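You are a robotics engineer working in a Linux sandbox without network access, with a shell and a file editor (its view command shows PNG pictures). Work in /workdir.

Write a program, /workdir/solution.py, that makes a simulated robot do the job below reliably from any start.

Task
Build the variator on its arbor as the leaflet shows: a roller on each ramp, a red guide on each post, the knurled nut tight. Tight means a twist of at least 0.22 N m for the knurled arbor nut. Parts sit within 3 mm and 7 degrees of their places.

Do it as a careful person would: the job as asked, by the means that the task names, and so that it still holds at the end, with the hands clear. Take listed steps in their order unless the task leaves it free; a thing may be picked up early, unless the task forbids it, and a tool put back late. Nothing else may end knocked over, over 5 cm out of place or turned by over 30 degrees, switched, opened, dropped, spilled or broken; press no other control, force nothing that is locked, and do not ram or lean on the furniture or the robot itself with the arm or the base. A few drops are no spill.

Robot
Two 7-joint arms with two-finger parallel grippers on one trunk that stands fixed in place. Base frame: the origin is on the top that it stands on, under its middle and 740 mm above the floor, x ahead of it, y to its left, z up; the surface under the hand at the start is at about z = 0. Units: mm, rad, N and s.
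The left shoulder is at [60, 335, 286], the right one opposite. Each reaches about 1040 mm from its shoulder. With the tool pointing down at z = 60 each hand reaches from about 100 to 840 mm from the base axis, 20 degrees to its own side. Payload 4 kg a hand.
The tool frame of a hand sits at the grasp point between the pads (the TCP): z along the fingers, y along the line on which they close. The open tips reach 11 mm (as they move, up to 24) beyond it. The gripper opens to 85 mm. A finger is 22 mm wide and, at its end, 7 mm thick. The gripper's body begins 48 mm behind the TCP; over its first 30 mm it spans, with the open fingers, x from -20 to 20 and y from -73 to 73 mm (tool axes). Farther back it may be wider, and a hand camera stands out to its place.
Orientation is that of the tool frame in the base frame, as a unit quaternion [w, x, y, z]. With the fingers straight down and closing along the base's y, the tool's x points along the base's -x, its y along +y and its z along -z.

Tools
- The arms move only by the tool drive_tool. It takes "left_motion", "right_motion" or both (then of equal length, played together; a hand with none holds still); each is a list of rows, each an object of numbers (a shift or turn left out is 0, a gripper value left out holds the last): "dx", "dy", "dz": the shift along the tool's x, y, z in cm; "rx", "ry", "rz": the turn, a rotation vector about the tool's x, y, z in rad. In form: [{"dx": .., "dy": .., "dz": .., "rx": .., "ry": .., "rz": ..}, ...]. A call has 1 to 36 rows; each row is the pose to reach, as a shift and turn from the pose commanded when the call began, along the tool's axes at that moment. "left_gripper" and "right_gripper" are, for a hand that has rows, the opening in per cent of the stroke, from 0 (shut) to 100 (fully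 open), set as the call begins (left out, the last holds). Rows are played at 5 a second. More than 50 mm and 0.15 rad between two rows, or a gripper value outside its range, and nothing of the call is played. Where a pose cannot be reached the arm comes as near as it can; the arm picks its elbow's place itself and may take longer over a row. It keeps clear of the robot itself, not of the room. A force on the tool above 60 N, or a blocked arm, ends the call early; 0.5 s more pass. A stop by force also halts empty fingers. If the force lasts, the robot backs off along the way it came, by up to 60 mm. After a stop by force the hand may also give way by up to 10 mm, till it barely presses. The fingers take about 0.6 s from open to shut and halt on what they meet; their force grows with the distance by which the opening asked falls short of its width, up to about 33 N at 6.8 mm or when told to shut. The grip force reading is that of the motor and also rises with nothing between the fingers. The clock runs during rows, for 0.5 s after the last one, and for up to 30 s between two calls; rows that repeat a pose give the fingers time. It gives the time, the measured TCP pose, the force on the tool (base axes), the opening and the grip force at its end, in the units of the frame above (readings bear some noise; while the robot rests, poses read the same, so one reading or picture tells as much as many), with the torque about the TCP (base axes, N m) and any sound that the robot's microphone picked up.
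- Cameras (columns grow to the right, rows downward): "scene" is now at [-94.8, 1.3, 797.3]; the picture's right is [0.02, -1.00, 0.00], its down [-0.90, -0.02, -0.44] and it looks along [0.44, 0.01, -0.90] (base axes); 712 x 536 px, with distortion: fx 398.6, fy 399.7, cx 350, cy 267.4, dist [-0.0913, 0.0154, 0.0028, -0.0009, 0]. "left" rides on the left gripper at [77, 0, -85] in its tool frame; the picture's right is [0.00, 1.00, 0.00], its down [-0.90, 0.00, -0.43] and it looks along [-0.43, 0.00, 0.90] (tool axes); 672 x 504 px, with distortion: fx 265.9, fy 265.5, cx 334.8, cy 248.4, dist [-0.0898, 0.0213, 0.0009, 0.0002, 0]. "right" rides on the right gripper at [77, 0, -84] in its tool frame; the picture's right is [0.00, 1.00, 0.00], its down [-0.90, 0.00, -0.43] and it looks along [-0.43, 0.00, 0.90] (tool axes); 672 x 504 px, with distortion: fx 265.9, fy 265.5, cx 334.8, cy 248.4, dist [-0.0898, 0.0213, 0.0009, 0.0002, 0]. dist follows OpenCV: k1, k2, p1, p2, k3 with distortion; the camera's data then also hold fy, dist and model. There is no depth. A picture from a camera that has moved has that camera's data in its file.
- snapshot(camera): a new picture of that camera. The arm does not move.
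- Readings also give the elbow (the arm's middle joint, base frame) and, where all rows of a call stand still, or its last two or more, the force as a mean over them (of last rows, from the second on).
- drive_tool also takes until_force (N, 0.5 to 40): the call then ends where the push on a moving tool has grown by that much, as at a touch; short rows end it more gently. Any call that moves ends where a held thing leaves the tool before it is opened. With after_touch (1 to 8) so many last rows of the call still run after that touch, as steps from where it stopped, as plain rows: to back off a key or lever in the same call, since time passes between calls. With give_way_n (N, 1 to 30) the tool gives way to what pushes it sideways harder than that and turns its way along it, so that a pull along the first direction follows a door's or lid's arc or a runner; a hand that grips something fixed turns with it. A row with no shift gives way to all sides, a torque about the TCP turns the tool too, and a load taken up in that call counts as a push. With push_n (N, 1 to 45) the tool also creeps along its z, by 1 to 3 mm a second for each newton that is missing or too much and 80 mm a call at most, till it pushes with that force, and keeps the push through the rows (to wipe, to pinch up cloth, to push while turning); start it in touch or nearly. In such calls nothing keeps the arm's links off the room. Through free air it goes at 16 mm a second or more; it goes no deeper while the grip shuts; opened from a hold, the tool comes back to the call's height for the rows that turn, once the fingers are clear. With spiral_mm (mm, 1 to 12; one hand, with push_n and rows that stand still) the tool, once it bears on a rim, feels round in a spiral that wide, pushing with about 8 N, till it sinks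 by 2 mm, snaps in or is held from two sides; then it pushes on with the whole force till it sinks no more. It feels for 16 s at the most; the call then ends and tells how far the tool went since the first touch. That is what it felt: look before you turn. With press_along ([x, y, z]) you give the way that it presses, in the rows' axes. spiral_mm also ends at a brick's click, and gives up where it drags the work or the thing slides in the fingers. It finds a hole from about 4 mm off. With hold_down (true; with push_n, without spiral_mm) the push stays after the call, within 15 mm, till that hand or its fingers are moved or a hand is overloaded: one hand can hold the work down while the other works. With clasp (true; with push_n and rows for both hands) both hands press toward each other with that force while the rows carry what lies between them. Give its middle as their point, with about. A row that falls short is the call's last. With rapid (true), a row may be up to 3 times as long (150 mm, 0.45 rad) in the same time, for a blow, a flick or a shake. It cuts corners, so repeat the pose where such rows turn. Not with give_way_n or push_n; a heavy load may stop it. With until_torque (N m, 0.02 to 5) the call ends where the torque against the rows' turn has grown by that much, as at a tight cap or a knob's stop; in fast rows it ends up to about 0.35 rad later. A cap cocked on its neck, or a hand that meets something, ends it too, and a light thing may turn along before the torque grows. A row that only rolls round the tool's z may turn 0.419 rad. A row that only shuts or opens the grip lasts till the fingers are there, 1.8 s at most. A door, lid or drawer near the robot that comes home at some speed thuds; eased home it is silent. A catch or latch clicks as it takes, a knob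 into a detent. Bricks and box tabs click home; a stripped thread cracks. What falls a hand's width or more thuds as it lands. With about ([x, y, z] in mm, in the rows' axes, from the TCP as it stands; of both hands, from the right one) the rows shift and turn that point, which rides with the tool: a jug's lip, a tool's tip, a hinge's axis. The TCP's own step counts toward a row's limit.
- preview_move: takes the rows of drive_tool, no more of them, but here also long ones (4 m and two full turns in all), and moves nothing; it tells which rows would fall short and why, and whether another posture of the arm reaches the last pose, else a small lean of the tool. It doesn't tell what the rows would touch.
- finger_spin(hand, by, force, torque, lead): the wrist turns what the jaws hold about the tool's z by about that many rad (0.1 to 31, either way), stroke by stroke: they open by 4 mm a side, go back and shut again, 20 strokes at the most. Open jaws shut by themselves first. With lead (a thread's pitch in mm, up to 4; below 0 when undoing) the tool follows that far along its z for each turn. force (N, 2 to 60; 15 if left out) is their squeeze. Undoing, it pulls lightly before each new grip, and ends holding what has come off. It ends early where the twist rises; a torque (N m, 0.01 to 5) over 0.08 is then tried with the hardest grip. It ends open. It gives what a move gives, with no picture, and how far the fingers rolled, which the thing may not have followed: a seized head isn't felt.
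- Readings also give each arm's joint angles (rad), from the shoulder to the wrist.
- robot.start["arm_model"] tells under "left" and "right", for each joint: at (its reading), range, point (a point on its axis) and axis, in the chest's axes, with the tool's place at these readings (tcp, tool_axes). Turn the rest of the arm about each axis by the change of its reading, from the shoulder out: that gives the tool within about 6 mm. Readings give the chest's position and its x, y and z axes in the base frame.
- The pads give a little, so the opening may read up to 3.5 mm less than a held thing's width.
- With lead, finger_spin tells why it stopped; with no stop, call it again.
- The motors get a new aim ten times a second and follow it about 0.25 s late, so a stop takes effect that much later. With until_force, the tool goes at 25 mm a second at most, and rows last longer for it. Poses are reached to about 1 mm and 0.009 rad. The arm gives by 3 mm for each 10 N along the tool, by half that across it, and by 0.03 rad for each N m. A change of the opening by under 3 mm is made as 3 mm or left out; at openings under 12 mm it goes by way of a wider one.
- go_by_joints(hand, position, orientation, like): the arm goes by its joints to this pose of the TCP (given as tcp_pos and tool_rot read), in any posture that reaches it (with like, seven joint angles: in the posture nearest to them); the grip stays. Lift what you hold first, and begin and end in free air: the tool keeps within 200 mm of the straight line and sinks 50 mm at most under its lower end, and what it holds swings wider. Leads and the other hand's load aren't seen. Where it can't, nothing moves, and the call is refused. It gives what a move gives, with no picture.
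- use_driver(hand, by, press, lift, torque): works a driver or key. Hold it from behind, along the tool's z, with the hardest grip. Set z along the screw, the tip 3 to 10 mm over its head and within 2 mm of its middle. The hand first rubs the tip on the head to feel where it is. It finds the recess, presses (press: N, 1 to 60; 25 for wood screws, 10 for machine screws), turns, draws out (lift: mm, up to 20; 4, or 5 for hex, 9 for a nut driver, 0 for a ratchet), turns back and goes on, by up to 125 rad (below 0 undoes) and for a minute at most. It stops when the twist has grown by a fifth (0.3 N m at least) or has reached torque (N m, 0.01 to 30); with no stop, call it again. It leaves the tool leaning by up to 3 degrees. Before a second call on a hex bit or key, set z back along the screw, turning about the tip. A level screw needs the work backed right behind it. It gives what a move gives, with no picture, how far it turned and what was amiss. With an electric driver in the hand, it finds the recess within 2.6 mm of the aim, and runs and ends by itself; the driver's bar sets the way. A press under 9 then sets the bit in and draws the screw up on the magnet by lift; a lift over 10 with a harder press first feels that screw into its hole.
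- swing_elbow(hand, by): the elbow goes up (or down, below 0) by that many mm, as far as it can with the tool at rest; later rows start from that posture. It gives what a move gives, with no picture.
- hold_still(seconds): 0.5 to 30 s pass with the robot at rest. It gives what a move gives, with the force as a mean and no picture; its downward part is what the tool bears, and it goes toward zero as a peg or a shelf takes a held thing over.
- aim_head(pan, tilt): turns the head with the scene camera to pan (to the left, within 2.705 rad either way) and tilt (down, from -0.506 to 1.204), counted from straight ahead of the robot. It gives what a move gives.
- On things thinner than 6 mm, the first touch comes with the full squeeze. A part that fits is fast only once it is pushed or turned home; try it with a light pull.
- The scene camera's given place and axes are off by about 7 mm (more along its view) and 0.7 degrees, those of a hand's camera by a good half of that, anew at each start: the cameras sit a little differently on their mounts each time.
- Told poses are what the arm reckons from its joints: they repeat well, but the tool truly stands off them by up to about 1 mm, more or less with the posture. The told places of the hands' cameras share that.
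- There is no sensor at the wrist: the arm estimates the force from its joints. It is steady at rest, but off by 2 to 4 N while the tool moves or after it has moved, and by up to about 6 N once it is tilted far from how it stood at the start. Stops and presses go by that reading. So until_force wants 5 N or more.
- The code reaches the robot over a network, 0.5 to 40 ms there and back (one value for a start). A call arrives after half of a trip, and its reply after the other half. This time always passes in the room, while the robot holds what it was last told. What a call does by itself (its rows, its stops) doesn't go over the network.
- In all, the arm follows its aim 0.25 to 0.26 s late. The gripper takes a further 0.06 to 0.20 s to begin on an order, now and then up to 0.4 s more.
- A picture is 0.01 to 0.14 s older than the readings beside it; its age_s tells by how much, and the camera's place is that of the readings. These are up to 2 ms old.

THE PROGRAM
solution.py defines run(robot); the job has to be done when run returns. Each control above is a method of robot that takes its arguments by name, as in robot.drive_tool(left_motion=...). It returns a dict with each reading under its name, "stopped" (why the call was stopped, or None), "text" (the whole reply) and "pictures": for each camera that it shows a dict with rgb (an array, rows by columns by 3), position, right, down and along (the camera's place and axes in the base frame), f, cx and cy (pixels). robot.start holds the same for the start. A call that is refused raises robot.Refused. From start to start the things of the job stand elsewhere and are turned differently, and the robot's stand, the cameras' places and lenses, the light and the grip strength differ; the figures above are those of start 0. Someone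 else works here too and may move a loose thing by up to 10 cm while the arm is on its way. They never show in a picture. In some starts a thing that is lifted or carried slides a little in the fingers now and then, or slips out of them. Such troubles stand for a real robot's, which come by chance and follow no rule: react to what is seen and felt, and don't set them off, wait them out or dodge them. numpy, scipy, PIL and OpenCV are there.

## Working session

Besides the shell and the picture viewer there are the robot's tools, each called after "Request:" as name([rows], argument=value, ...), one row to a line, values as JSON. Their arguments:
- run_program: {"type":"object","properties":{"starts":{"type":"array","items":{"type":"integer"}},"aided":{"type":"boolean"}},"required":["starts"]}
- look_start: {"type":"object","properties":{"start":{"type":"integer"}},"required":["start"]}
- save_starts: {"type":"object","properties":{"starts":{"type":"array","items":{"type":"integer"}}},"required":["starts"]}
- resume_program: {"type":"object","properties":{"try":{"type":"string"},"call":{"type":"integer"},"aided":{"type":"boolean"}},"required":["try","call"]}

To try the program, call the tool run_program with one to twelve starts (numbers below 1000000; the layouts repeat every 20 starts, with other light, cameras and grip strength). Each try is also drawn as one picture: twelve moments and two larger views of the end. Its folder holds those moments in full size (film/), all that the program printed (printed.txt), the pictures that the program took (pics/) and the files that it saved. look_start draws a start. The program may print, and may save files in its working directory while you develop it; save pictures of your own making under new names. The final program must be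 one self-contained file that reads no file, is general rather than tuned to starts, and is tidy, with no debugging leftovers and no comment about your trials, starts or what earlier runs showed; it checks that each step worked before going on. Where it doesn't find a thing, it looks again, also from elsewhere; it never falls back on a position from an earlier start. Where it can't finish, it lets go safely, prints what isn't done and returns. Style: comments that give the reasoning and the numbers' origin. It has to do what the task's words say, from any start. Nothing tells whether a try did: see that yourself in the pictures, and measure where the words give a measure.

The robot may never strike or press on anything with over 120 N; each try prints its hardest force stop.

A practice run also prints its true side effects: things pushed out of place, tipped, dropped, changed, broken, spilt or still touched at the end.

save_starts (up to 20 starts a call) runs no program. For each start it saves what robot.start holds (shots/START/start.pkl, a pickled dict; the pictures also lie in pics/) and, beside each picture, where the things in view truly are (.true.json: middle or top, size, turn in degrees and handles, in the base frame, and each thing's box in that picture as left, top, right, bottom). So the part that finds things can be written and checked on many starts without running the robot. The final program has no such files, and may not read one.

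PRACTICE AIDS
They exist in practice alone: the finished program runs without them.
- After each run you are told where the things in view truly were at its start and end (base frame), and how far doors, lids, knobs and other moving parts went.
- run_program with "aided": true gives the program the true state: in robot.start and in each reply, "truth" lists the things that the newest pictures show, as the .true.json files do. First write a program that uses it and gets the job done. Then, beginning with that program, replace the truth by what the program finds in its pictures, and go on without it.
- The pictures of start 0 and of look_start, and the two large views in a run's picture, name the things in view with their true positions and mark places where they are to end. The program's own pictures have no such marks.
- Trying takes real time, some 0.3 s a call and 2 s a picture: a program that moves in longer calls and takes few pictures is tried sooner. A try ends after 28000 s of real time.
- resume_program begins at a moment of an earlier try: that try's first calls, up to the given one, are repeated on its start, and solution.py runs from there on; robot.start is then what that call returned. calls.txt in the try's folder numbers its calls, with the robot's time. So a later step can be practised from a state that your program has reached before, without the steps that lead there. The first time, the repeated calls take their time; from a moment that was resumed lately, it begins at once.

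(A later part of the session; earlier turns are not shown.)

```bash
cd /workdir; cat src/10_geometry.py src/20_shapes.py src/25_kinds.py
```

```text
from contextlib import suppress
from functools import cached_property, lru_cache
from itertools import product

import cv2
import numpy as np
from scipy.linalg import eigvalsh
from scipy.ndimage import maximum_filter
from scipy.optimize import least_squares
from scipy.spatial import ConvexHull
from scipy.spatial.transform import Rotation

PI = np.pi
UP = np.array([0.0, 0.0, 1.0])


# ---------------------------------------------------------------- poses
# A pose is a 4 x 4 matrix; lengths are in mm and angles in rad.

def pose(position=(0, 0, 0), turn=(0, 0, 0)):
    """Pose from a position and a rotation vector or rotation matrix."""
    T = np.eye(4)
    turn = np.asarray(turn, float)
    T[:3, :3] = cv2.Rodrigues(turn)[0] if turn.ndim == 1 else turn
    T[:3, 3] = position
    return T


def shift(x=0.0, y=0.0, z=0.0):
    return pose((x, y, z))


def spin(x=0.0, y=0.0, z=0.0):
    return pose(turn=(x, y, z))


def apply(T, points):
    return np.asarray(points, float) @ T[:3, :3].T + T[:3, 3]


def inverse(T):
    return np.linalg.inv(T)


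def rotvec(R):
    return Rotation.from_matrix(R[:3, :3]).as_rotvec()


def unit(v):
    v = np.asarray(v, float)
    return v / np.maximum(np.linalg.norm(v, axis=-1, keepdims=True), 1e-9)


def wrap(angle, period=2 * PI):
    return (angle + period / 2) % period - period / 2


def heading(v):
    return np.arctan2(v[1], v[0])


def slant(axis):
    """Angle between a unit vector and the vertical."""
    return np.arccos(np.clip(axis[..., 2], -1, 1))


def apart(A, B):
    """Level distance between two poses."""
    return np.linalg.norm(A[:2, 3] - B[:2, 3])


def grid(*axes):
    return np.stack(np.meshgrid(*axes, indexing="ij"), -1).reshape(-1, len(axes))


def steps(reach, step):
    """Values from -reach to reach that include 0."""
    n = int(round(reach / step))
    return np.arange(-n, n + 1) * step


# ---------------------------------------------------------------- shapes

class Shape:
    """A thing's model: solids that hide what is behind them, and edges that show in pictures."""

    def __init__(self, spacing=1.5):
        self.spacing = spacing              # between the samples along an edge
        self.points = np.zeros((0, 3))      # samples of the sharp edges
        self.tangents = np.zeros((0, 3))
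        self.walls = []                     # round walls: their outline depends on the view
        self.tubes = []
        self.boxes = []

    def _edge(self, points, tangents):
        self.points = np.vstack([self.points, points])
        self.tangents = np.vstack([self.tangents, np.broadcast_to(tangents, points.shape)])
        return self

    def line(self, a, b, frame=np.eye(4)):
        a, b = apply(frame, a), apply(frame, b)
        n = max(1, int(np.linalg.norm(b - a) / self.spacing))
        return self._edge(a + np.outer((np.arange(n) + 1) / (n + 1), b - a), unit(b - a))

    def outline(self, corners, frame=np.eye(4), closed=True):
        for a, b in zip(corners, corners[1:] + corners[:1] * closed):
            self.line(a, b, frame)
        return self

    def circle(self, radius, z, start=0.0, end=2 * PI, frame=np.eye(4)):
        n = max(8, int((end - start) * radius / self.spacing))
        a = start + (end - start) * (np.arange(n) + 0.5) / n
        points = np.c_[radius * np.cos(a), radius * np.sin(a), np.full(n, z)]
        tangents = np.c_[-np.sin(a), np.cos(a), np.zeros(n)]
        return self._edge(apply(frame, points), tangents @ frame[:3, :3].T)

    def wall(self, radius, low, high):
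        self.walls.append((radius, np.arange(low + self.spacing / 2, high, self.spacing)))
        return self

    def tube(self, inner, outer, low, high):
        self.tubes.append((inner, outer, low, high))
        return self

    def box(self, low, high, frame=np.eye(4)):
        self.boxes.append((np.array(low, float), np.array(high, float), inverse(frame)))
        return self

    def edges(self, eye):
        """Edge samples and their directions for a camera at eye (own axes)."""
        points, tangents = [self.points], [self.tangents]
        for radius, z in self.walls:
            out = np.hypot(eye[0], eye[1])
            if out > 1.5 * radius:
                for a in heading(eye) + np.array([-1, 1]) * np.arccos(radius / out):
                    points.append(grid([radius * np.cos(a)], [radius * np.sin(a)], z))
                    tangents.append(np.tile(UP, (len(z), 1)))
        return np.vstack(points), np.vstack(tangents)

    def hides(self, points, eye, grow):
        """Which points lie behind the solids, grown by grow, for a camera at eye (own axes)."""
        def behind(low, high, into=np.eye(4)):
            p = apply(into, points)
            ray = apply(into, eye) - p + 1e-9
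            a, b = (low - grow - p) / ray, (high + grow - p) / ray
            return np.maximum(np.minimum(a, b).max(1), 0) < np.minimum(np.maximum(a, b).min(1), 1)

        suspect = behind(*self.bounds)
        if not suspect.any():
            return suspect
        points, hidden = points[suspect], np.zeros(suspect.sum(), bool)
        for box in self.boxes:
            hidden |= behind(*box)
        ray = eye - points + 1e-9
        nearest = -(points[:, :2] * ray[:, :2]).sum(1) / (ray[:, :2] ** 2).sum(1)
        for inner, outer, low, high in self.tubes:
            a, b = (low - grow - points[:, 2]) / ray[:, 2], (high + grow - points[:, 2]) / ray[:, 2]
            a, b = np.clip(np.minimum(a, b), 0, 1), np.clip(np.maximum(a, b), 0, 1)
            at_a, at_b, least = (np.hypot(*(points[:, :2] + t[:, None] * ray[:, :2]).T)
                                 for t in (a, b, np.clip(nearest, a, b)))
            hidden |= (b > a) & (least < outer + grow) & (np.maximum(at_a, at_b) > inner - grow)
        suspect[suspect] = hidden
        return suspect

    def gap(self, points):
        """Distance of each point (own axes) from the solids; below 0 inside them."""
        beyond = [np.maximum(low - p, p - high)
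                  for low, high, into in self.boxes for p in [apply(into, points)]]
        r, z = np.hypot(points[:, 0], points[:, 1]), points[:, 2]
        beyond += [np.c_[np.maximum((inner or -outer) - r, r - outer), np.maximum(low - z, z - high)]
                   for inner, outer, low, high in self.tubes]
        return np.min([np.linalg.norm(np.maximum(b, 0), axis=1) + np.minimum(b.max(1), 0)
                       for b in beyond], axis=0)

    def bulk(self, step):
        """Points all through the solids, for tests of clearance."""
        def span(a, b):
            return np.linspace(a, b, max(2, int(np.ceil((b - a) / step)) + 1))
        cloud = [apply(inverse(into), grid(*map(span, low, high))) for low, high, into in self.boxes]
        for inner, outer, low, high in self.tubes:
            r, a, z = grid(span(inner, outer), span(0, 2 * PI * outer) / outer, span(low, high)).T
            cloud.append(np.c_[r * np.cos(a), r * np.sin(a), z])
        return np.vstack(cloud)

    @cached_property
    def bounds(self):
        corners = [apply(inverse(into), grid(*zip(low, high))) for low, high, into in self.boxes]
        corners += [[(-outer, -outer, low), (outer, outer, high)] for _, outer, low, high in self.tubes]
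        return np.vstack(corners).min(0), np.vstack(corners).max(0)


# ---------------------------------------------------------------- the kit
# Sizes were measured on the parts. They are the kit's own; where things stand is always looked up.

THIRDS = [spin(z=PI + k * 2 * PI / 3) for k in range(3)]    # posts and notches, x pointing outward
SIXTHS = [spin(z=PI / 6 + k * PI / 3) for k in range(6)]    # roller pockets, likewise
BOARD_TOP = 12.0


def ring(inner, outer, height, bevel=0.0):
    """A ring about z with its middle at the origin; its outer edges may be bevelled."""
    top = height / 2
    shape = Shape(1.0).tube(inner, outer, bevel - top, top - bevel).wall(outer, bevel - top, top - bevel)
    if bevel:
        shape.tube(inner, outer - bevel, -top, top).circle(outer, top - bevel).circle(outer, bevel - top)
    for z in (-top, top):
        shape.circle(inner, z).circle(outer - bevel, z)
    return shape


def pulley_shape():
    """Origin at its foot: hub, rim, flange, three posts and the walls of six roller pockets."""
    shape = Shape().tube(12.5, 15.5, 0, 28).tube(46.8, 49.5, 12, 28).tube(12.5, 53.6, 9.3, 11.3)
    shape.tube(15.5, 46.8, 11, 12).circle(12.5, 28).circle(46.7, 28).circle(49.7, 28.3).circle(53.7, 11.3)
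    for pocket in SIXTHS:
        for y in (-7.6, 7.6):
            shape.line((17, y, 20), (40, y, 20), pocket)
        shape.box((21, 7.6, 12), (44, 12.1, 19.1), pocket).box((21, -12.1, 12), (44, -7.6, 19.1), pocket)
        shape.box((28, -7.5, 12), (45, 7.5, 19.1), pocket @ spin(z=PI / 6))
    for post in THIRDS:
        shape.box((37, -2.5, 19), (47.1, 2.5, 40), post)
        shape.outline([(37.5, -1.4, 42), (46.6, -1.4, 42), (46.6, 1.4, 42), (37.5, 1.4, 42)], post)
        for y in (-2.5, 2.5):
            shape.line((37, y, 39.6), (37, y, 20), post).line((47.1, y, 39.6), (47.1, y, 28), post)
    return shape


def plate_shape():
    """Origin at its foot: a hub on a disc with three notches."""
    shape = Shape().tube(7.9, 13, 0, 11.75).tube(7.9, 22, 0, 4.9).tube(7.9, 31.85, 0, 3.8)
    shape.circle(7.9, 11.75).circle(13, 11.75)
    edge = np.arcsin(6.3 / 45.7)
    for notch in THIRDS:
        shape.circle(45.7, 3.45, edge, 2 * PI / 3 - edge, notch)
        shape.outline([(45.2, -6.3, 3.45), (31.85, -6.3, 3.8), (31.85, 6.3, 3.8), (45.2, 6.3, 3.45)],
                      notch, closed=False)
        for a in (0.36, 0.82, 1.28, 1.74):
            shape.box((25, -9.5, 0), (44.6, 9.5, 3.4), notch @ spin(z=a))
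    return shape


def guide_shape():
    """Origin at its middle: a wide head above a narrow foot, with a slot that opens toward x."""
    shape = Shape(1.0).box((-6, -9, 0), (-2, 9, 8.5)).box((-6, -6, -8.5), (-2, 6, 8.5))
    shape.outline([(-6, -9, 8.5), (6, -9, 8.5), (6, -2.9, 8.5), (-2, -2.9, 8.5),
                   (-2, 2.9, 8.5), (6, 2.9, 8.5), (6, 9, 8.5), (-6, 9, 8.5)])
    shape.line((-6, -4, -8.5), (-6, 4, -8.5))
    for side in (-1, 1):
        slot, foot, head = side * 2.9, side * 6, side * 9
        shape.box((-6, min(slot, head), 0), (6, max(slot, head), 8.5))
        shape.box((-6, min(slot, foot), -8.5), (6, max(slot, foot), 8.5))
        shape.outline([(-6, head, 8.5), (-6, head, 0), (6, head, 0), (6, head, 8.5)], closed=False)
        shape.line((-6, side * 4.5, -8.5), (6, side * 4.5, -8.5))
        for x in (-6, 6):
            shape.outline([(x, head, 0), (x, foot, 0), (x, foot, -7)], closed=False)
        for x in (-2, 6):
            shape.line((x, slot, 8.5), (x, slot, -7.5))
    return shape


def arbor_shape():
    """Origin on the table under its axis: base with four screws, collar, shaft and thread."""
    shape = Shape(2.0).box((-60, -65, BOARD_TOP), (60, 65, 27))
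    shape.outline([(-60, -65, 27.3), (60, -65, 27.3), (60, 65, 27.3), (-60, 65, 27.3)])
    for x, y in grid([-50, 50], [-55, 55]):
        shape.circle(4.3, 28.2, frame=shift(x, y))
    shape.tube(0, 22, 27.3, 51.2).circle(22, 51.2).wall(22, 28, 51)
    shape.tube(0, 7.5, 51.2, 98.5).wall(7.5, 52, 98.5).tube(0, 6, 98.5, 113).wall(6, 100, 112)
    return shape


def board_shape():
    """The board that the arbor is cleated to, in the arbor's axes."""
    shape = Shape(6.0).box((-150, -350, 0), (130, 350, BOARD_TOP))
    return shape.outline([(x, y, BOARD_TOP) for x, y in ((-150, -350), (130, -350), (130, 350), (-150, 350))])


def leaflet_shape():
    """Origin on the table under the middle of its lower edge; it leans back by 30 degrees."""
    face = shift(z=0.5) @ spin(y=PI / 6)
    shape = Shape(6.0).box((0, -210, 0), (60, 210, 305), face)
    return shape.outline([(0, -210, 0), (0, 210, 0), (0, 210, 305), (0, -210, 305)], face)


ARBOR, BOARD, LEAFLET = arbor_shape(), board_shape(), leaflet_shape()
BASE = Shape().box((-59, -64, 0), (59, 64, 28.2))          # the top of the arbor's base, within its bevel
CLEATS = Shape().box((-69, -31, 0), (69, 31, 21)).box((-31, -74, 0), (31, 74, 21))
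TABLE = Shape().box((-2000, -2000, -100), (2000, 2000, 0))
WALL = Shape().box((200, -2000, 0), (400, 2000, 1500))      # behind the leaflet, from where the table ends


# ---------------------------------------------------------------- the hand (tool axes)

CAMERA = np.array([77.0, 0.0, -85.0])


def fingertip(width):
    """How far the tips stand beyond the TCP. They swing on 57.5 mm links.

    That is 11 mm when open, and 0.7 mm more by which the arm hangs lower than it reckons."""
    return np.sqrt(57.5 ** 2 - (width / 2 - 5.5) ** 2) - 32.3


@lru_cache(maxsize=None)
def fingers(width):
    """Pads, their backs, the links and the palm at a width in whole mm."""
    tip, y = fingertip(width), width / 2
    shape = Shape().box((-20, -40, -100), (20, 40, -48))
    for side in (np.eye(4), spin(z=PI)):
        shape.box((-11, y, tip - 37.5), (11, y + 7, tip), side)
        shape.box((-7.5, y + 7, tip - 37.5), (7.5, y + 12, tip - 6), side)
        shape.box((-20, y, -100), (20, min(73, y + 45), tip - 36), side)
    return shape


# Points through the camera and the wrist. Thin things fit between them, so they need 13 mm of room.
WRIST_POINTS = (Shape().box((38, -45, -118), (101, 45, -82)).box((38, -45, -190), (80, 45, -165))
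                .tube(38, 42, -350, -78).bulk(18.0))


@lru_cache(maxsize=None)
def hand_points(width):
    """Points on the outside of the fingers, closest together on the pads, and those of the wrist."""
    pads, links = Shape(), Shape()
    for box in fingers(width).boxes:
        (pads if box[1][0] < 12 else links).boxes.append(box)
    points = np.vstack([pads.bulk(4.0), links.bulk(9.0)])
    return np.vstack([points[fingers(width).gap(points) > -0.01], WRIST_POINTS])


@lru_cache(maxsize=None)
def hand_corners(width):
    """The few of those points that can be the first to meet a floor."""
    return hand_points(width)[ConvexHull(hand_points(width)).vertices]


# ---------------------------------------------------------------- kinds of parts

OUTWARD = spin(x=PI)        # a tool with its fingers down and its camera toward x
UPRIGHT, ON_EDGE = np.eye(4), spin(y=PI / 2)


def yaws(count, period=2 * PI):
    return [spin(z=period * k / count) for k in range(count)]


def tilts(*rings):
    """Turns that tip z by each (angle, number of directions)."""
    return [T @ spin(y=angle) for angle, count in rings for T in yaws(count)]


def grips(width, height, frames, lean, depths, offsets=(0,)):
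    """Ways to hold a part: (tool pose in its axes, width, cost).

    The pads close along a frame's y on a point of the part's axis at this height. The tool leans
    about y by up to lean, the tips pass the point by a depth, and the pads may sit to one side."""
    return [(shift(z=height) @ frame @ spin(y=tip) @ OUTWARD @ shift(offset, 0, depth - fingertip(width)),
             width, 0.5 * depths.index(depth) + 0.08 * abs(offset) + 0.2 * abs(wrap(tip, PI / 2)))
            for frame, tip, depth, offset in product(frames, steps(lean, PI / 12), depths, offsets)]


class Kind:
    """What is common to all parts of one sort."""

    def __init__(self, name, shape, holds, rests=(UPRIGHT,), askew=(), twins=(), colour=None, count=1, drop=0.0,
                 plain=False):
        self.name, self.shape, self.colour, self.count = name, shape, colour, count
        self.holds = holds
        self.plain = plain      # a flat ring: it matches well where it is, and fairly on any other rim
        self.drop = drop        # how far above its seat it may be let go, where the fingers reach no lower
        self.rests = rests      # the ways it lies on a level top; the first is the way it is fitted
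        self.round = not shape.boxes
        # Turns of a part that leans on something, and turns that leave it looking the same.
        self.askew = askew or tilts((0.35, 6), (0.7, 12), (1.1, 16), (PI / 2, 24))
        self.twins = np.array(twins or [flip @ T for flip in (UPRIGHT, spin(y=PI)) for T in yaws(24)])
        self.cloud = shape.bulk(4.0)
        self.radius = np.hypot(*self.cloud[:, :2].T).max()
        self.middle = np.mean(shape.bounds, axis=0) * UP

    def lying(self, turn, point):
        """Its pose when it is turned so and rests on a level top at point."""
        return pose(point) @ shift(z=-apply(turn, self.cloud)[:, 2].min()) @ turn

    def turns(self, thorough):
        """Turns to try on pictures; they lie 15 degrees apart about the vertical."""
        if self.round:
            return [UPRIGHT] + self.askew if thorough else [UPRIGHT] + tilts((PI / 2, 24))[:12] * (len(self.rests) > 1)
        about = yaws(24 // len(self.twins), 2 * PI / len(self.twins))
        return [T @ rest for rest in self.rests for T in about] + self.askew * thorough

    def tidy(self, T):
        """The same pose of a round part, written with its z upward and its y level."""
        if not self.round:
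            return T
        axis = T[:3, 2] * (1 if T[2, 2] >= 0 else -1)
        return pose(T[:3, 3]) @ spin(z=heading(axis)) @ spin(y=slant(axis))


ACROSS, BY_ENDS, BY_HUB = [UPRIGHT], [spin(x=PI / 2)], yaws(8, 2 * PI / 3)
SIDES, CORNERS = (0, -4, 4), (0, -4, 4, -8, 8)
LEANING_DISC = [lean @ T for lean in tilts((0.2, 6), (0.45, 10), (0.75, 16)) for T in yaws(10, 2 * PI / 3)]

SPACER = Kind("spacer", ring(7.8, 18, 5), grips(36, 0, ACROSS, 0.8, (4.5, 2.5, 1.5, 0), CORNERS),
              colour="yellow", drop=6, plain=True)
BOSS = Kind("drive boss", ring(8, 12, 33, 0.8),
            grips(24, 3, ACROSS, PI / 2, (5, 2.5), CORNERS) + grips(33, 0, BY_ENDS, 0, (6, 3), SIDES),
            rests=(UPRIGHT, ON_EDGE))
PULLEY = Kind("pulley", pulley_shape(), grips(31, 24, BY_HUB, 0.5, (3.6, 1.0, -1.2)),
              askew=LEANING_DISC, twins=yaws(3))
# In the pulley the fingers have to stay above the hub, so a roller is taken by the top of its ends.
# The shallowest holds are for one that has fallen into the pulley the wrong way.
ROLLER = Kind("roller", ring(3, 9, 14),
              grips(14, 0, BY_ENDS, 0, (-3.5, 2, -5.5), CORNERS)
              + grips(18, 0, ACROSS, PI / 2, (4, 1.5, -1, -3.2), CORNERS),
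              rests=(ON_EDGE, UPRIGHT), colour="yellow", count=6, drop=6)
PLATE = Kind("ramp plate", plate_shape(), grips(26, 9, BY_HUB, 0.3, (3.2, 0.4)),
             askew=LEANING_DISC, twins=yaws(3))
# A guide may lie on any of its six faces; on its side it may also tip onto its foot by 24 degrees.
GUIDE = Kind("guide", guide_shape(),
             grips(18, 4.25, yaws(2), PI, (3.2, 1), CORNERS)
             + grips(12, 0, [spin(z=PI / 2), spin(z=-PI / 2)], PI, (4, 1.5), CORNERS)
             + grips(17, 0, [spin(x=PI / 2), spin(x=-PI / 2)], PI, (4, 1.5), CORNERS),
             rests=(UPRIGHT, spin(y=PI / 2), spin(y=-PI / 2), spin(x=PI / 2), spin(x=-PI / 2),
                    spin(x=1.15), spin(x=-1.15), spin(x=PI)),
             askew=[lean @ T for T in yaws(15)
                    for lean in tilts((0.4, 7), (0.8, 12), (1.2, 15), (1.6, 16), (2.0, 15), (2.4, 11), (2.8, 6))],
             twins=yaws(1), colour="red", count=3, drop=1.5)
# The pads splay at their very ends and may squeeze a thin part out, so the washer is taken deep.
WASHER = Kind("washer", ring(6.6, 15, 3), grips(30, 0, ACROSS, 0.8, (6, 4, 2, 1, 0), CORNERS), drop=4, plain=True)
NUT = Kind("nut", ring(6.8, 17, 15, 1.7), grips(34, 0, ACROSS, PI / 2, (5.5, 2.5, 0), CORNERS),
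           rests=(UPRIGHT, ON_EDGE))
ORDER = [SPACER, BOSS, PULLEY, ROLLER, PLATE, GUIDE, WASHER, NUT]       # as the leaflet lists them

SHOULDER, SHAFT_TOP = 98.5, 114.0       # where the shaft narrows to its thread, and where that ends
# Heights on the arbor: its collar ends at 52 mm, and each part adds its own thickness.
STACK = {SPACER: 54.5, BOSS: 73.5, PULLEY: 57.0, PLATE: 90.0, WASHER: 103.5, NUT: 112.5}
```

```bash
cd /workdir; cat src/30_vision.py src/40_arm.py
```

```text
# ---------------------------------------------------------------- pictures

class View:
    """One picture, with the camera's pose and what of the hand stands in its way."""

    def __init__(self, picture, fix=np.eye(4), hand=()):
        u, _, v = np.linalg.svd(np.array([picture[k] for k in ("right", "down", "along")], float).T)
        self.told = pose(picture["position"], u @ v)
        self.pose = self.told @ fix
        self.focal = np.array([picture["f"], picture.get("fy", picture["f"])])
        self.middle = np.array([picture["cx"], picture["cy"]])
        self.lens = picture.get("dist", np.zeros(5))
        self.rgb = np.asarray(picture["rgb"], np.uint8)
        self.hand = list(hand)
        # The grain: what is left of the brightness after taking off its local mean.
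        grey = self.rgb.mean(2, dtype=np.float32)
        self.grain = 1.5 * float(np.median(np.abs(grey - cv2.blur(grey, (3, 3))))) + 0.3

    @property
    def eye(self):
        return self.pose[:3, 3]

    def project(self, points):
        """Pixels of points; those that are far out of view go to (-99, -99)."""
        c = (points - self.eye) @ self.pose[:3, :3]
        depth = np.maximum(c[..., 2], 1e-3)
        x, y = c[..., 0] / depth, c[..., 1] / depth
        k1, k2, p1, p2, k3 = self.lens
        r2 = np.minimum(x * x + y * y, 4.0)
        scale = 1 + r2 * (k1 + r2 * (k2 + r2 * k3))
        flat = np.stack([x * scale + 2 * p1 * x * y + p2 * (r2 + 2 * x * x),
                         y * scale + 2 * p2 * x * y + p1 * (r2 + 2 * y * y)], -1)
        return np.where((r2 < 4.0)[..., None], flat * self.focal + self.middle, -99.0)

    def ray(self, pixel):
        flat = (np.reshape(pixel, (1, 1, 2)) - self.middle) / self.focal
        return unit(self.pose[:3, :3] @ [*cv2.undistortPoints(flat, np.eye(3), np.array(self.lens, float))[0, 0], 1])

    def onto(self, pixel, height):
        """Where a pixel's ray meets a level plane."""
        ray = self.ray(pixel)
        return self.eye + ray * (height - self.eye[2]) / ray[2]

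    def within(self, pixels, border=4):
        return ((pixels > border) & (pixels < np.array(self.rgb.shape[1::-1]) - 1 - border)).all(-1)

    def sees(self, points, others=()):
        """Which points are in the picture and behind neither the hand nor the (shape, pose) others."""
        seen = self.within(self.project(points))
        for things, grow in ((self.hand, 0.6), (others, -0.3)):
            for shape, T in things:
                back = inverse(T)
                seen &= ~shape.hides(apply(back, points), apply(back, self.eye), grow)
        return seen

    # Derived pictures take up to 4 MB each, so only the latest few are kept.

    @lru_cache(maxsize=5)
    def smooth(self):
        return cv2.GaussianBlur(self.rgb.astype(np.float32), (0, 0), 0.6)

    @lru_cache(maxsize=8)
    def colour(self, name):
        """How surely each pixel has this colour, 0 to 1. Ratios of channels hold in light and shade.

        The limits for red and yellow lie halfway between those parts and the wood. The blue is
        so dull that a colour cast can mimic it, so it counts from the picture's usual colour."""
        red, green, blue = np.log(self.smooth() + 8).transpose(2, 0, 1)
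        excess = {"red": red - green - 0.43, "yellow": green - blue - 0.52,
                  "blue": blue - green - np.median(blue - green) - 0.22}[name]
        return np.clip(0.5 + excess / 0.2, 0, 1)

    @lru_cache(maxsize=12)
    def field(self, blur):
        """Each pixel's edge direction as a vector of twice its angle, of length up to 1.

        Metal shows brighter or darker than its ground from view to view, so only an edge's
        direction is used, not its sign; changes as weak as the grain fade out."""
        if blur:
            return cv2.GaussianBlur(self.field(0), (0, 0), blur)
        smooth = self.smooth()
        gx, gy = cv2.Scharr(smooth, -1, 1, 0) / 32, cv2.Scharr(smooth, -1, 0, 1) / 32
        field = np.dstack([(gx * gx - gy * gy).sum(2), (2 * gx * gy).sum(2)])
        return field / ((gx * gx + gy * gy).sum(2) + (3 + 1.5 * self.grain) ** 2)[..., None]

    def clutter(self):
        """High where edges run in many directions, as on any part; straight edges and wood grain cancel."""
        field = self.field(0)
        return (cv2.GaussianBlur(np.linalg.norm(field, axis=2), (0, 0), 6)
                - np.linalg.norm(cv2.GaussianBlur(field, (0, 0), 6), axis=2))


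def sample(image, pixels, how=cv2.INTER_LINEAR):
    """Values of a picture at an (n, m, 2) array of pixels."""
    return cv2.remap(image, np.asarray(pixels, np.float32), None, how)


def visible_edges(shape, T, view, others=()):
    """The shape's edge samples that the view shows: points, their pixels, and the normals there."""
    eye = apply(inverse(T), view.eye)
    own, tangents = shape.edges(eye)
    free = ~shape.hides(own, eye, -0.25)
    points, tangents = apply(T, own[free]), tangents[free] @ T[:3, :3].T
    # An edge that points nearly at the camera has no usable direction in the picture.
    keep = view.sees(points, others) & (np.abs((unit(points - view.eye) * tangents).sum(1)) < 0.94)
    points, tangents = points[keep], tangents[keep]
    pixels = view.project(points)
    return points, pixels, unit(view.project(points + 0.1 * tangents) - pixels)[:, ::-1] * [1, -1]


def agreement(view, pixels, normals, blur):
    """How well the picture's edges at (n, m, 2) pixels run across the m normals: -1 to 1."""
    x, y = normals.astype(np.float32).T
    field = sample(view.field(blur), pixels)
    return field[..., 0] * (x * x - y * y) + field[..., 1] * (2 * x * y)


def match(shape, T, views, others=()):
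    """Share of the shape's edges that the views show in their places: about 0 to 1.

    The worse direction in each picture counts, so that one long edge of the board, say, makes no match."""
    total, count = 0.0, 20
    for view in views:
        _, pixels, normals = visible_edges(shape, T, view, others)
        found = agreement(view, pixels[None], normals, 0)[0] if len(pixels) else np.zeros(0)
        shown, due = normals.T * found @ normals, normals.T @ normals + 2 * np.eye(2)
        total += len(pixels) * (0.7 * eigvalsh(shown, due)[0] + 0.3 * np.trace(shown) / np.trace(due))
        count += len(pixels)
    return total / count


def search(shape, poses, offsets, views, blur, others=()):
    """For each pose its best shift among the offsets: a list of (score, pose), best first."""
    middle = np.mean([T[:3, 3] for T in poses], axis=0)
    moves = [(view.project(middle + offsets) - view.project(middle))[:, None].astype(np.float32) for view in views]
    results = []
    for T in poses:
        total, count = np.zeros(len(offsets)), 10
        for view, move in zip(views, moves):
            _, pixels, normals = visible_edges(shape, T, view, others)
            if len(pixels):
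                every = 1 + len(pixels) // 70
                total += every * agreement(view, pixels[::every].astype(np.float32) + move,
                                           normals[::every], blur).sum(1)
                count += len(pixels)
        best = total.argmax()
        results.append((total[best] / count, shift(*offsets[best]) @ T))
    return sorted(results, key=lambda r: -r[0])


def edge_offsets(view, pixels, normals, reach):
    """From each pixel along its normal: the way to the likeliest edge, and its weight (0 to 1)."""
    along = steps(reach + 1.5, 0.5)
    line = sample(view.smooth(), pixels[:, None] + along[:, None] * normals[:, None],
                  cv2.INTER_CUBIC)
    slope = np.linalg.norm(line[:, 2:] - line[:, :-2], axis=2)
    before, at, after = slope[:, :-2], slope[:, 1:-1], slope[:, 2:]
    along = along[2:-2]
    merit = np.sqrt(at) * np.exp(-(along / reach) ** 2) * ((at >= before) & (at > after))
    pick = np.arange(len(pixels)), merit.argmax(1)
    before, at, after = before[pick], at[pick], after[pick]
    fine = 0.25 * (after - before) / np.maximum(2 * at - before - after, 1e-6)
    weight = (merit[pick] > 0) * at ** 2 / (at ** 2 + (8 + 3 * view.grain) ** 2)
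    return along[pick[1]] + np.clip(fine, -0.25, 0.25), weight


def edge_equations(shape, T, view, reach, others=()):
    """Linear equations for a small motion of the shape (shift, turn about its origin; base axes).

    Gives rows, the offsets in pixels that they should make, and weights in which stray edges
    count little."""
    points, pixels, normals = visible_edges(shape, T, view, others)
    if not len(points):
        return np.zeros((0, 6)), np.zeros(0), np.zeros(0)
    offsets, weights = edge_offsets(view, pixels, normals, reach)
    pull = np.stack([((view.project(points + 0.1 * e) - pixels) * normals).sum(1) * 10
                     for e in np.eye(3)], 1)
    rows = np.hstack([pull, np.cross(points - T[:3, 3], pull)])
    return rows, offsets, weights / (1 + (offsets / (0.45 * reach)) ** 2)


def fit(shape, T, views, slack, reach=3.0, others=(), axes=np.eye(3)):
    """Draw the shape onto the pictures' edges, starting up to reach pixels off.

    slack: how far it is expected to be off, as three shifts and three turns along axes."""
    basis = np.kron(np.eye(2), axes) * np.asarray(slack, float)
    moved = np.zeros(6)
    for now in np.r_[np.geomspace(reach, 1.5, 4), 1.5, 1.5]:
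        rows, offsets, weights = map(np.concatenate, zip(
            *(edge_equations(shape, T, view, now, others) for view in views)))
        rows = rows @ basis
        # Neighbouring samples err together, so each counts as a measure good to one pixel.
        step = np.linalg.solve(rows.T * weights @ rows + np.eye(6), rows.T @ (weights * offsets) - moved)
        moved += step
        step = basis @ step
        T = pose(T[:3, 3] + step[:3], pose(turn=step[3:])[:3, :3] @ T[:3, :3])
    return T


# ---------------------------------------------------------------- the arms

class Miss(Exception):
    """A step did not work; the work is looked at anew and the step is tried again."""


UPPER_ARM, FOREARM, WRIST = 420.8, 314.4, 309.5     # link lengths, from the arm model's joints
ROW_MM, ROW_RAD = 40.0, 0.125                       # a little under the limits of a row


def blend(A, B, share):
    """The pose that lies this share of the way from A to B."""
    return pose(A[:3, 3] + share * (B[:3, 3] - A[:3, 3]),
                pose(turn=share * rotvec(B @ inverse(A)))[:3, :3] @ A[:3, :3])


def differ(A, B):
    """Distance and angle between two poses."""
    return np.linalg.norm(A[:3, 3] - B[:3, 3]), np.linalg.norm(rotvec(B @ inverse(A)))


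class Arm:
    """One arm with its gripper and camera."""

    def __init__(self, robot, name):
        self.robot, self.name = robot, name
        foot, shoulder = robot.start["arm_model"][name]["point"][:2]
        self.shoulder = np.array([foot[0], foot[1], shoulder[2]]) + robot.start["chest position"]
        self.side = np.sign(self.shoulder[1])
        self.fix = np.eye(4)        # from the camera's told pose to its true one
        self.load = None            # the part in the fingers
        self.grip = None            # the tool's pose in that part's axes
        self.span = None            # the part's width between the pads
        self.barred = []            # poses that it could not get to
        self.read(robot.start)

    def read(self, reply):
        w, *xyz = reply[self.name + "_tool_rot"]
        self.tcp = pose(reply[self.name + "_tcp_pos"], Rotation.from_quat([*xyz, w]).as_matrix())
        self.aim = self.tcp         # the commanded pose, which rows count from
        self.width = reply[self.name + "_width"]
        self.moment = np.array(reply[self.name + "_moment"])
        self.force = np.array(reply[self.name + "_force"])  #DEV
        self.wound = self.side * reply[self.name + "_joint angles"][6]      # about the tool's roll
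        return reply

    def holding(self):
        """Whether the jaws stand at the load's width; the pads give by up to 3.5 mm."""
        return -4 < self.width - self.span < 2

    def check_grip(self):
        if self.load and not self.holding():
            raise Miss(f"the {self.load.kind.name} has slipped out of the fingers")

    def look(self):
        hand = [(fingers(int(round(self.width))), self.tcp)]
        return View(self.robot.snapshot(camera=self.name)["pictures"][self.name], self.fix, hand)

    # -- reach

    def stretch(self, T):
        """For an array of tool poses, how far each joint is from the middle (0) to the end (1) of its range.

        The joints are worked out for an elbow that stays up. Where they near their ends the arm
        swings its elbow low instead, and nothing keeps that off the table."""
        z, y = T[:, :3, 2], T[:, :3, 1]
        wrist = T[:, :3, 3] - WRIST * z - self.shoulder
        span, along = np.linalg.norm(wrist, axis=1), unit(wrist)
        level = unit(np.cross(UP, along))
        dip = np.arccos(np.clip((FOREARM ** 2 + span ** 2 - UPPER_ARM ** 2) / (2 * FOREARM * span), -1, 1))
        fore = along * np.cos(dip)[:, None] - np.cross(along, level) * np.sin(dip)[:, None]
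        hinge = unit(np.cross(fore, z))
        bend = np.arccos(np.clip((fore * z).sum(1), -1, 1))
        twist = np.arccos(np.clip((level * hinge).sum(1), -1, 1))
        roll = np.arccos(np.clip(-(hinge * y).sum(1), -1, 1))
        inward = -self.side * np.arctan2(wrist[:, 1], wrist[:, 0])
        return np.abs([(span - 490) / 230, (bend - 1.07) / 0.88, twist / 1.9, roll / 2.45,
                       (inward - 0.1) / 1.5, np.minimum(np.hypot(*wrist[:, :2].T) - 400, 0) / 190])

    def strain(self, T):
        """How awkward each of an array of tool poses is; infinite where it is out of reach."""
        shares = self.stretch(T)
        return np.where(shares.max(0) < 1, (shares ** 6).sum(0) + 0.1 * shares[3] ** 2, np.inf)

    def facing(self, point, roll=0.0, lean=(0.0, 0.0)):
        """Tool pose at a point. Roll and lean count from the arm's own direction to that point."""
        return (pose(point) @ spin(z=heading(point - self.shoulder)) @ spin(*lean)
                @ OUTWARD @ spin(z=roll))

    def polar(self, T, wound=0.0):
        """A pose as the wrist's bearing and distance, the TCP's height, the lean and the roll.

        Paths that are even in these go round the arm's foot and never wind up the last joint."""
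        wrist = T[:3, 3] - WRIST * T[:3, 2] - self.shoulder
        R = spin(z=-heading(wrist)) @ T
        lean = unit(np.cross(-UP, R[:3, 2])) * slant(-R[:3, 2])
        roll = wound + wrap(heading((OUTWARD @ spin(*-lean) @ R)[:3, 0]) - wound)
        return np.array([heading(wrist), np.hypot(*wrist[:2]), T[2, 3], *lean[:2], roll])

    @property
    def posture(self):
        """The present pose in those terms. The last joint tells which way round a roll near half a turn is."""
        return self.polar(self.aim, self.wound)

    def unpolar(self, values):
        bearing, distance, height, lean_x, lean_y, roll = values
        T = spin(z=bearing) @ shift(distance) @ spin(lean_x, lean_y) @ OUTWARD @ spin(z=roll) @ shift(z=WRIST)
        return shift(*self.shoulder[:2], height - T[2, 3]) @ T

    # -- motion

    def rows(self, poses):
        rows, turn = [], np.zeros(3)
        for S in inverse(self.aim) @ np.array(poses):
            # Past half a turn the rotation vector has to go on growing instead of flipping.
            short = rotvec(S)
            turn = min(short, short - 2 * PI * unit(short), key=lambda r: np.linalg.norm(r - turn))
            rows.append(dict(zip(("dx", "dy", "dz", "rx", "ry", "rz"), np.r_[S[:3, 3] / 10, turn].tolist())))
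            if np.linalg.norm(turn) > 5.4:
                break
        return {self.name + "_motion": rows}

    def drive(self, poses, width=None, free=True, **how):
        """Play poses as rows, and tell why the call was stopped, if it was."""
        order = self.rows(poses)
        if width is not None:
            order[self.name + "_gripper"] = float(np.clip(width / 0.85, 0, 100))
        way = differ(self.aim, poses[-1])[0]
        stopped = self.read(self.robot.drive_tool(**order, **how))["stopped"]
        if not stopped and np.greater(differ(self.tcp, poses[-1]), (8, 0.1)).any():
            stopped = "it fell short"
        if not stopped:
            # The commanded pose is not told. It is reckoned along, and in free air drawn toward the
            # reading: only a little after short moves, since the joints stick by up to a millimetre.
            self.aim = blend(poses[-1], self.tcp, free * min(0.8, 0.15 + way / 300))
        return stopped

    def follow(self, path, width=None, pace=1.0):
        """Go along path(0..1) in free air, starting and stopping gently."""
        shares = np.linspace(0, 1, 41)
        poses = [path(s) for s in shares]
        effort = np.cumsum([0] + [np.max(np.divide(differ(a, b), (ROW_MM, ROW_RAD))) / pace + 1e-6
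                                  for a, b in zip(poses, poses[1:])])
        calls = int(np.ceil(effort[-1] / 20))
        count = int(effort[-1] / calls) + 3
        speed = np.minimum(np.minimum(np.arange(1, count + 1), np.arange(count, 0, -1)), 2.0)
        for call in range(calls):
            marks = (call + np.cumsum(speed) / speed.sum()) * effort[-1] / calls
            poses = [path(s) for s in np.interp(marks, effort, shares)]
            stopped = self.drive(poses, width)
            self.check_grip()
            if stopped:
                self.barred.append(path(1))
                raise Miss(f"the {self.name} arm was held up: {stopped}")

    def move(self, goal, width=None, pace=1.0):
        start = self.aim
        self.follow(lambda s: blend(start, goal, s), width, pace)

    def allowed(self, poses):
        """Whether the robot itself finds all these poses in reach and clear of its own body."""
        return not any("fall short" in key for key in self.robot.preview_move(**self.rows(poses)))

    def feel(self, goal, way, force, step):
        """Come to goal from the side that way points to, in rows of this step; tell if a touch ended it.

        The tool trails its aim by up to a millimetre, but steadily while it keeps its direction.
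        So the rows count from the reading, and the first of them takes that error out."""
        while True:
            self.aim = self.tcp
            length = (self.tcp[:3, 3] - goal[:3, 3]) @ way
            count = max(1, int(np.ceil(length / step)))
            poses = [pose(way * length * (1 - (k + 1) / count)) @ goal for k in range(min(count, 36))]
            stopped = self.drive(poses, free=False, until_force=force)
            self.check_grip()
            if stopped or count <= 36:
                return bool(stopped)

    def jaws(self, width):
        self.drive([self.aim], width, free=False)
```

```bash
cd /workdir; cat src/50_bench.py
```

```text
# ---------------------------------------------------------------- the bench

class Part:
    def __init__(self, kind):
        self.kind = kind
        self.pose = None        # where it was last seen or put
        self.fitted = False     # seen in its seat
        self.tight = False      # the nut only: its twist has been felt
        self.staged = 0         # times that it was set down to be gripped anew
        self.shoved = []        # the ways it was pushed for want of room


class Bench:
    """What is known of the work place, and the ways of the arms through it."""

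    def __init__(self, robot):
        self.arms = [Arm(robot, name) for name in ("left", "right")]
        self.active = None      # the arm that is not parked
        self.parts = [Part(kind) for kind in ORDER for _ in range(kind.count)]
        # The robot's trunk and the arms' feet.
        self.body = [(Shape().tube(0, 55, 0, 800), np.eye(4))]
        self.body += [(Shape().tube(0, 48, 0, 340), pose([*arm.shoulder[:2], 0])) for arm in self.arms]
        self.arbor = self.board = self.leaflet = None
        self.snags = []         # tool poses at which a grip failed, as on a peg or chock, which are not modelled

    def of(self, kind):
        return [part for part in self.parts if part.kind is kind]

    @property
    def floors(self):
        return [(TABLE, np.eye(4))] + [(BOARD, self.board), (BASE, self.arbor)] * (self.board is not None)

    @property
    def screens(self):
        """The tall things that no part can lie on."""
        if self.leaflet is None:
            return self.body
        return self.body + [(LEAFLET, self.leaflet), (WALL, pose(self.leaflet[:3, 3], self.board[:3, :3]))]

    def solids(self, but=None):
        """(shape, pose) of all that stands on the table or the board, but for one part."""
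        things = [(ARBOR, self.arbor), (CLEATS, self.arbor)]
        things += [(part.kind.shape, part.pose) for part in self.parts if part is not but]
        return self.screens + [thing for thing in things if thing[1] is not None]

    def floor(self, points):
        """Height of what a part would lie on there: table, board, arbor base, pulley or plate."""
        heights = np.zeros(points.shape[:-1])
        for (low, high, _), T in ((BOARD.boxes[0], self.board), (BASE.boxes[0], self.arbor)):
            p = apply(inverse(T), points)[..., :2]
            heights[((p > low[:2]) & (p < high[:2])).all(-1)] = high[2]
        for part, top in zip(self.of(PULLEY) + self.of(PLATE), (11.3, 3.5)):
            if part.fitted:
                heights[np.linalg.norm(points[..., :2] - part.pose[:2, 3], axis=-1) < 48] = part.pose[2, 3] + top
        return heights

    def room(self, points, solids, least=30.0):
        """Least distance of the points from these solids, as far as it is under least."""
        for shape, T in solids:
            own = apply(inverse(T), points)
            low, high = shape.bounds
            near = own[((own > low - least) & (own < high + least)).all(1)]
            if len(near):
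                least = min(least, shape.gap(near).min())
        return least

    def freedom(self, arm, T, width):
        """Room round the hand at a pose, and round what it holds."""
        points = hand_points(int(round(width)))
        if arm.load:
            points = np.vstack([points, apply(inverse(arm.grip), arm.load.kind.cloud)])
        return self.room(apply(T, points), self.floors + self.solids(arm.load))

    def route(self, arm, goal, width):
        """The lowest arch from the arm's pose to goal that is in reach and clear, or None."""
        a, b = arm.posture, arm.polar(goal)
        ends = np.array([self.freedom(arm, arm.aim, width), max(self.freedom(arm, goal, width), 1)])
        # An arm that stands beyond a limit may go on from there, and a wound wrist may unwind.
        limits = np.maximum(arm.stretch(arm.aim[None]), 1) + 0.05
        limits[3] += abs(a[5]) > 2.4
        shares = np.linspace(0, 1, int(np.clip(np.abs((b - a) / (0.05, 20, 20, 0.1, 0.1, 0.2)).max(), 5, 35)) + 1)
        # An arch may also draw the wrist toward 450 mm from the foot, away from the leaflet and the trunk.
        for rise, draw in sorted(grid([0, 25, 60, 110, 170], [0, 0.5, 1]), key=lambda arch: arch @ (1, 45)):
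            def path(s):
                values = a + (b - a) * s * s * (3 - 2 * s)
                values[1:3] += np.sin(PI * s) * np.array([draw * (450 - values[1]), rise])
                return arm.unpolar(values)
            poses = np.array([path(s) for s in shares[1:]])
            # The arm lags and cuts corners, so it keeps 18 mm off things, except near the ends.
            ways = np.linalg.norm(poses[:, None, :3, 3] - [arm.aim[:3, 3], goal[:3, 3]], axis=2)
            needs = np.minimum((ends + 0.15 * ways).min(1), 19) - 1
            if ((arm.stretch(poses) < limits).all()
                    and all(self.freedom(arm, T, width) > need for T, need in zip(poses, needs))
                    and arm.allowed(poses)):
                return path
        return None

    def travel(self, arm, goal, width=None):
        """Take an arm to goal; one arm works at a time, so the other is parked first."""
        if self.active not in (None, arm):
            self.park(self.active)
        self.active, widest = arm, max(arm.width, width or 0)
        path = self.route(arm, goal, widest)
        if path is None:
            # No single arch does it, so the way is split at an easy pose high above the bench.
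            bearing, _, _, _, _, roll = (arm.posture + arm.polar(goal)) / 2
            path = self.route(arm, arm.unpolar((bearing, 420, 200, 0, 0, roll)), widest)
            if path is not None:
                arm.follow(path)
                path = self.route(arm, goal, widest)
        if path is None:
            arm.barred.append(goal)
            raise Miss(f"no clear way for the {arm.name} arm")
        arm.follow(path, width)

    def park(self, arm):
        """Out to its own side, where it is clear of the work and out of the pictures."""
        self.travel(arm, arm.facing(arm.shoulder + (170, arm.side * 250, 0)))
        self.active = None


# ---------------------------------------------------------------- the arbor and the cameras

def blobs(mask, least=4):
    """Middles of a mask's patches in pixels, the largest first."""
    _, _, stats, middles = cv2.connectedComponentsWithStats(mask.astype(np.uint8))
    return [middles[k] for k in np.argsort(-stats[:, 4]) if k and stats[k, 4] >= least]


def find_arbor(view):
    """The arbor's pose in a picture from the head, or None. Its base is the one large blue thing."""
    best, found = 0.4, None
    for pixel in blobs(view.colour("blue") > 0.5, 300)[:8]:
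        x, y, _ = view.onto(pixel, 28)
        poses = [pose((x, y, 0), (0, 0, yaw)) for yaw in steps(0.7, 0.05)]
        T = search(ARBOR, poses, grid(steps(24, 2), steps(24, 2), [0]), [view], 1.0)[0][1]
        T = fit(ARBOR, T, [view], (5, 5, 0, 0, 0, 0.05))
        score = match(ARBOR, T, [view])
        if score > best:
            best, found = score, T
    return found


def find_leaflet(view, arbor):
    """The leaflet's pose in the arbor's axes, from a picture from the head.

    That camera's told pose is rough, so the board's outline serves as the ruler."""
    board = fit(BOARD, arbor, [view], (3, 3, 15, 0.01, 0.01, 0.02), 6)
    poses = [board @ pose((x, y, 0), (0, 0, yaw))
             for x, y, yaw in grid(np.arange(120, 260, 20), steps(200, 40), steps(0.2, 0.04))]
    found = search(LEAFLET, poses, grid(steps(10, 3.3), steps(20, 4), [0]), [view], 1.5)[:8]
    found = [fit(LEAFLET, T, [view], (10, 10, 1, 0.005, 0.01, 0.03), 4) for _, T in found]
    return inverse(board) @ max(found, key=lambda T: match(LEAFLET, T, [view]))


# Roll, lean and the arbor's place in tool axes for the views that measure a hand camera's mount.
# Rolls show its place across the tool, leans its place along it, and offsets how it is turned.
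MOUNT_VIEWS = [(0.0, (0, 0), (45, 0, 150)), (0.0, (0, 0), (40, 95, 125)), (0.0, (0, 0), (40, -95, 125)),
               (0.9, (0.3, 0), (55, 0, 125)), (1.9, (0, 0), (25, 30, 135)), (0.4, (0, 0.35), (60, -30, 125)),
               (-0.9, (-0.3, 0), (55, 0, 125)), (-1.9, (0, 0), (25, -30, 135))]


def adjust(views, guesses, fix, arbor):
    """The camera's mount and the arbor's pose that agree best with all views. Corrects the views."""
    sights = []
    for view, seen in zip(views, guesses):
        for pixels in (6, 2):
            seen = fit(ARBOR, seen, [view], (10, 10, 10, 0.03, 0.03, 0.03), pixels)
        rows, _, weights = edge_equations(ARBOR, seen, view, 1.5)
        # A view errs by its edges (a pixel each) and by the arm's own pose (0.3 mm, 2 mrad).
        doubt = np.linalg.inv(rows.T * weights @ rows + 1e-3 * np.eye(6))
        doubt += np.diag(np.repeat([0.3, 0.002], 3) ** 2)
        sights.append((view, seen, np.linalg.cholesky(np.linalg.inv(doubt)).T))

    def poses(p):
        return pose(p[:3], p[3:6]), pose((*p[6:8], 0), (0, 0, p[8]))

    def misfit(p):
        fix, arbor = poses(p)
        errors = [p[:6] / (4, 4, 6, 0.01, 0.01, 0.01)]
        for view, seen, weight in sights:
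            due = view.pose @ inverse(view.told @ fix) @ arbor
            errors.append(weight @ np.r_[due[:3, 3] - seen[:3, 3], rotvec(due @ inverse(seen))])
        return np.concatenate(errors)

    start = np.r_[fix[:3, 3], rotvec(fix), arbor[:2, 3], heading(arbor[:3, 0])]
    fix, arbor = poses(least_squares(misfit, start, x_scale="jac", loss="huber", f_scale=2.0).x)
    for view in views:
        view.pose = view.told @ fix
    return fix, arbor


def calibrate(bench, arm):
    """Measure a hand camera's mount and the arbor's pose together.

    The told mount is off by about 5 mm, and the guides have half a millimetre of play."""
    views, arbor = [], bench.arbor
    for roll, lean, place in MOUNT_VIEWS:
        try:
            bench.travel(arm, arm.facing(apply(arbor, (0, 0, 28)), roll, lean) @ shift(*np.negative(place)), 85)
        except Miss:
            continue
        view = arm.look()
        near = steps(15 if views else 39, 1.5)
        score, seen = search(ARBOR, [arbor @ spin(z=yaw) for yaw in steps(0.04, 0.02)],
                             grid(near, near, [0]), [view], 1.5)[0]
        if score > 0.12:
            arm.fix, arbor = adjust(views + [view], [arbor] * len(views) + [seen], arm.fix, arbor)
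            views.append(view)
    views = [view for view in views if match(ARBOR, arbor, [view]) > 0.35]
    if len(views) < 4:
        raise Miss(f"the {arm.name} camera did not see the arbor well enough")
    arm.fix, bench.arbor = adjust(views, [arbor] * len(views), arm.fix, arbor)
```

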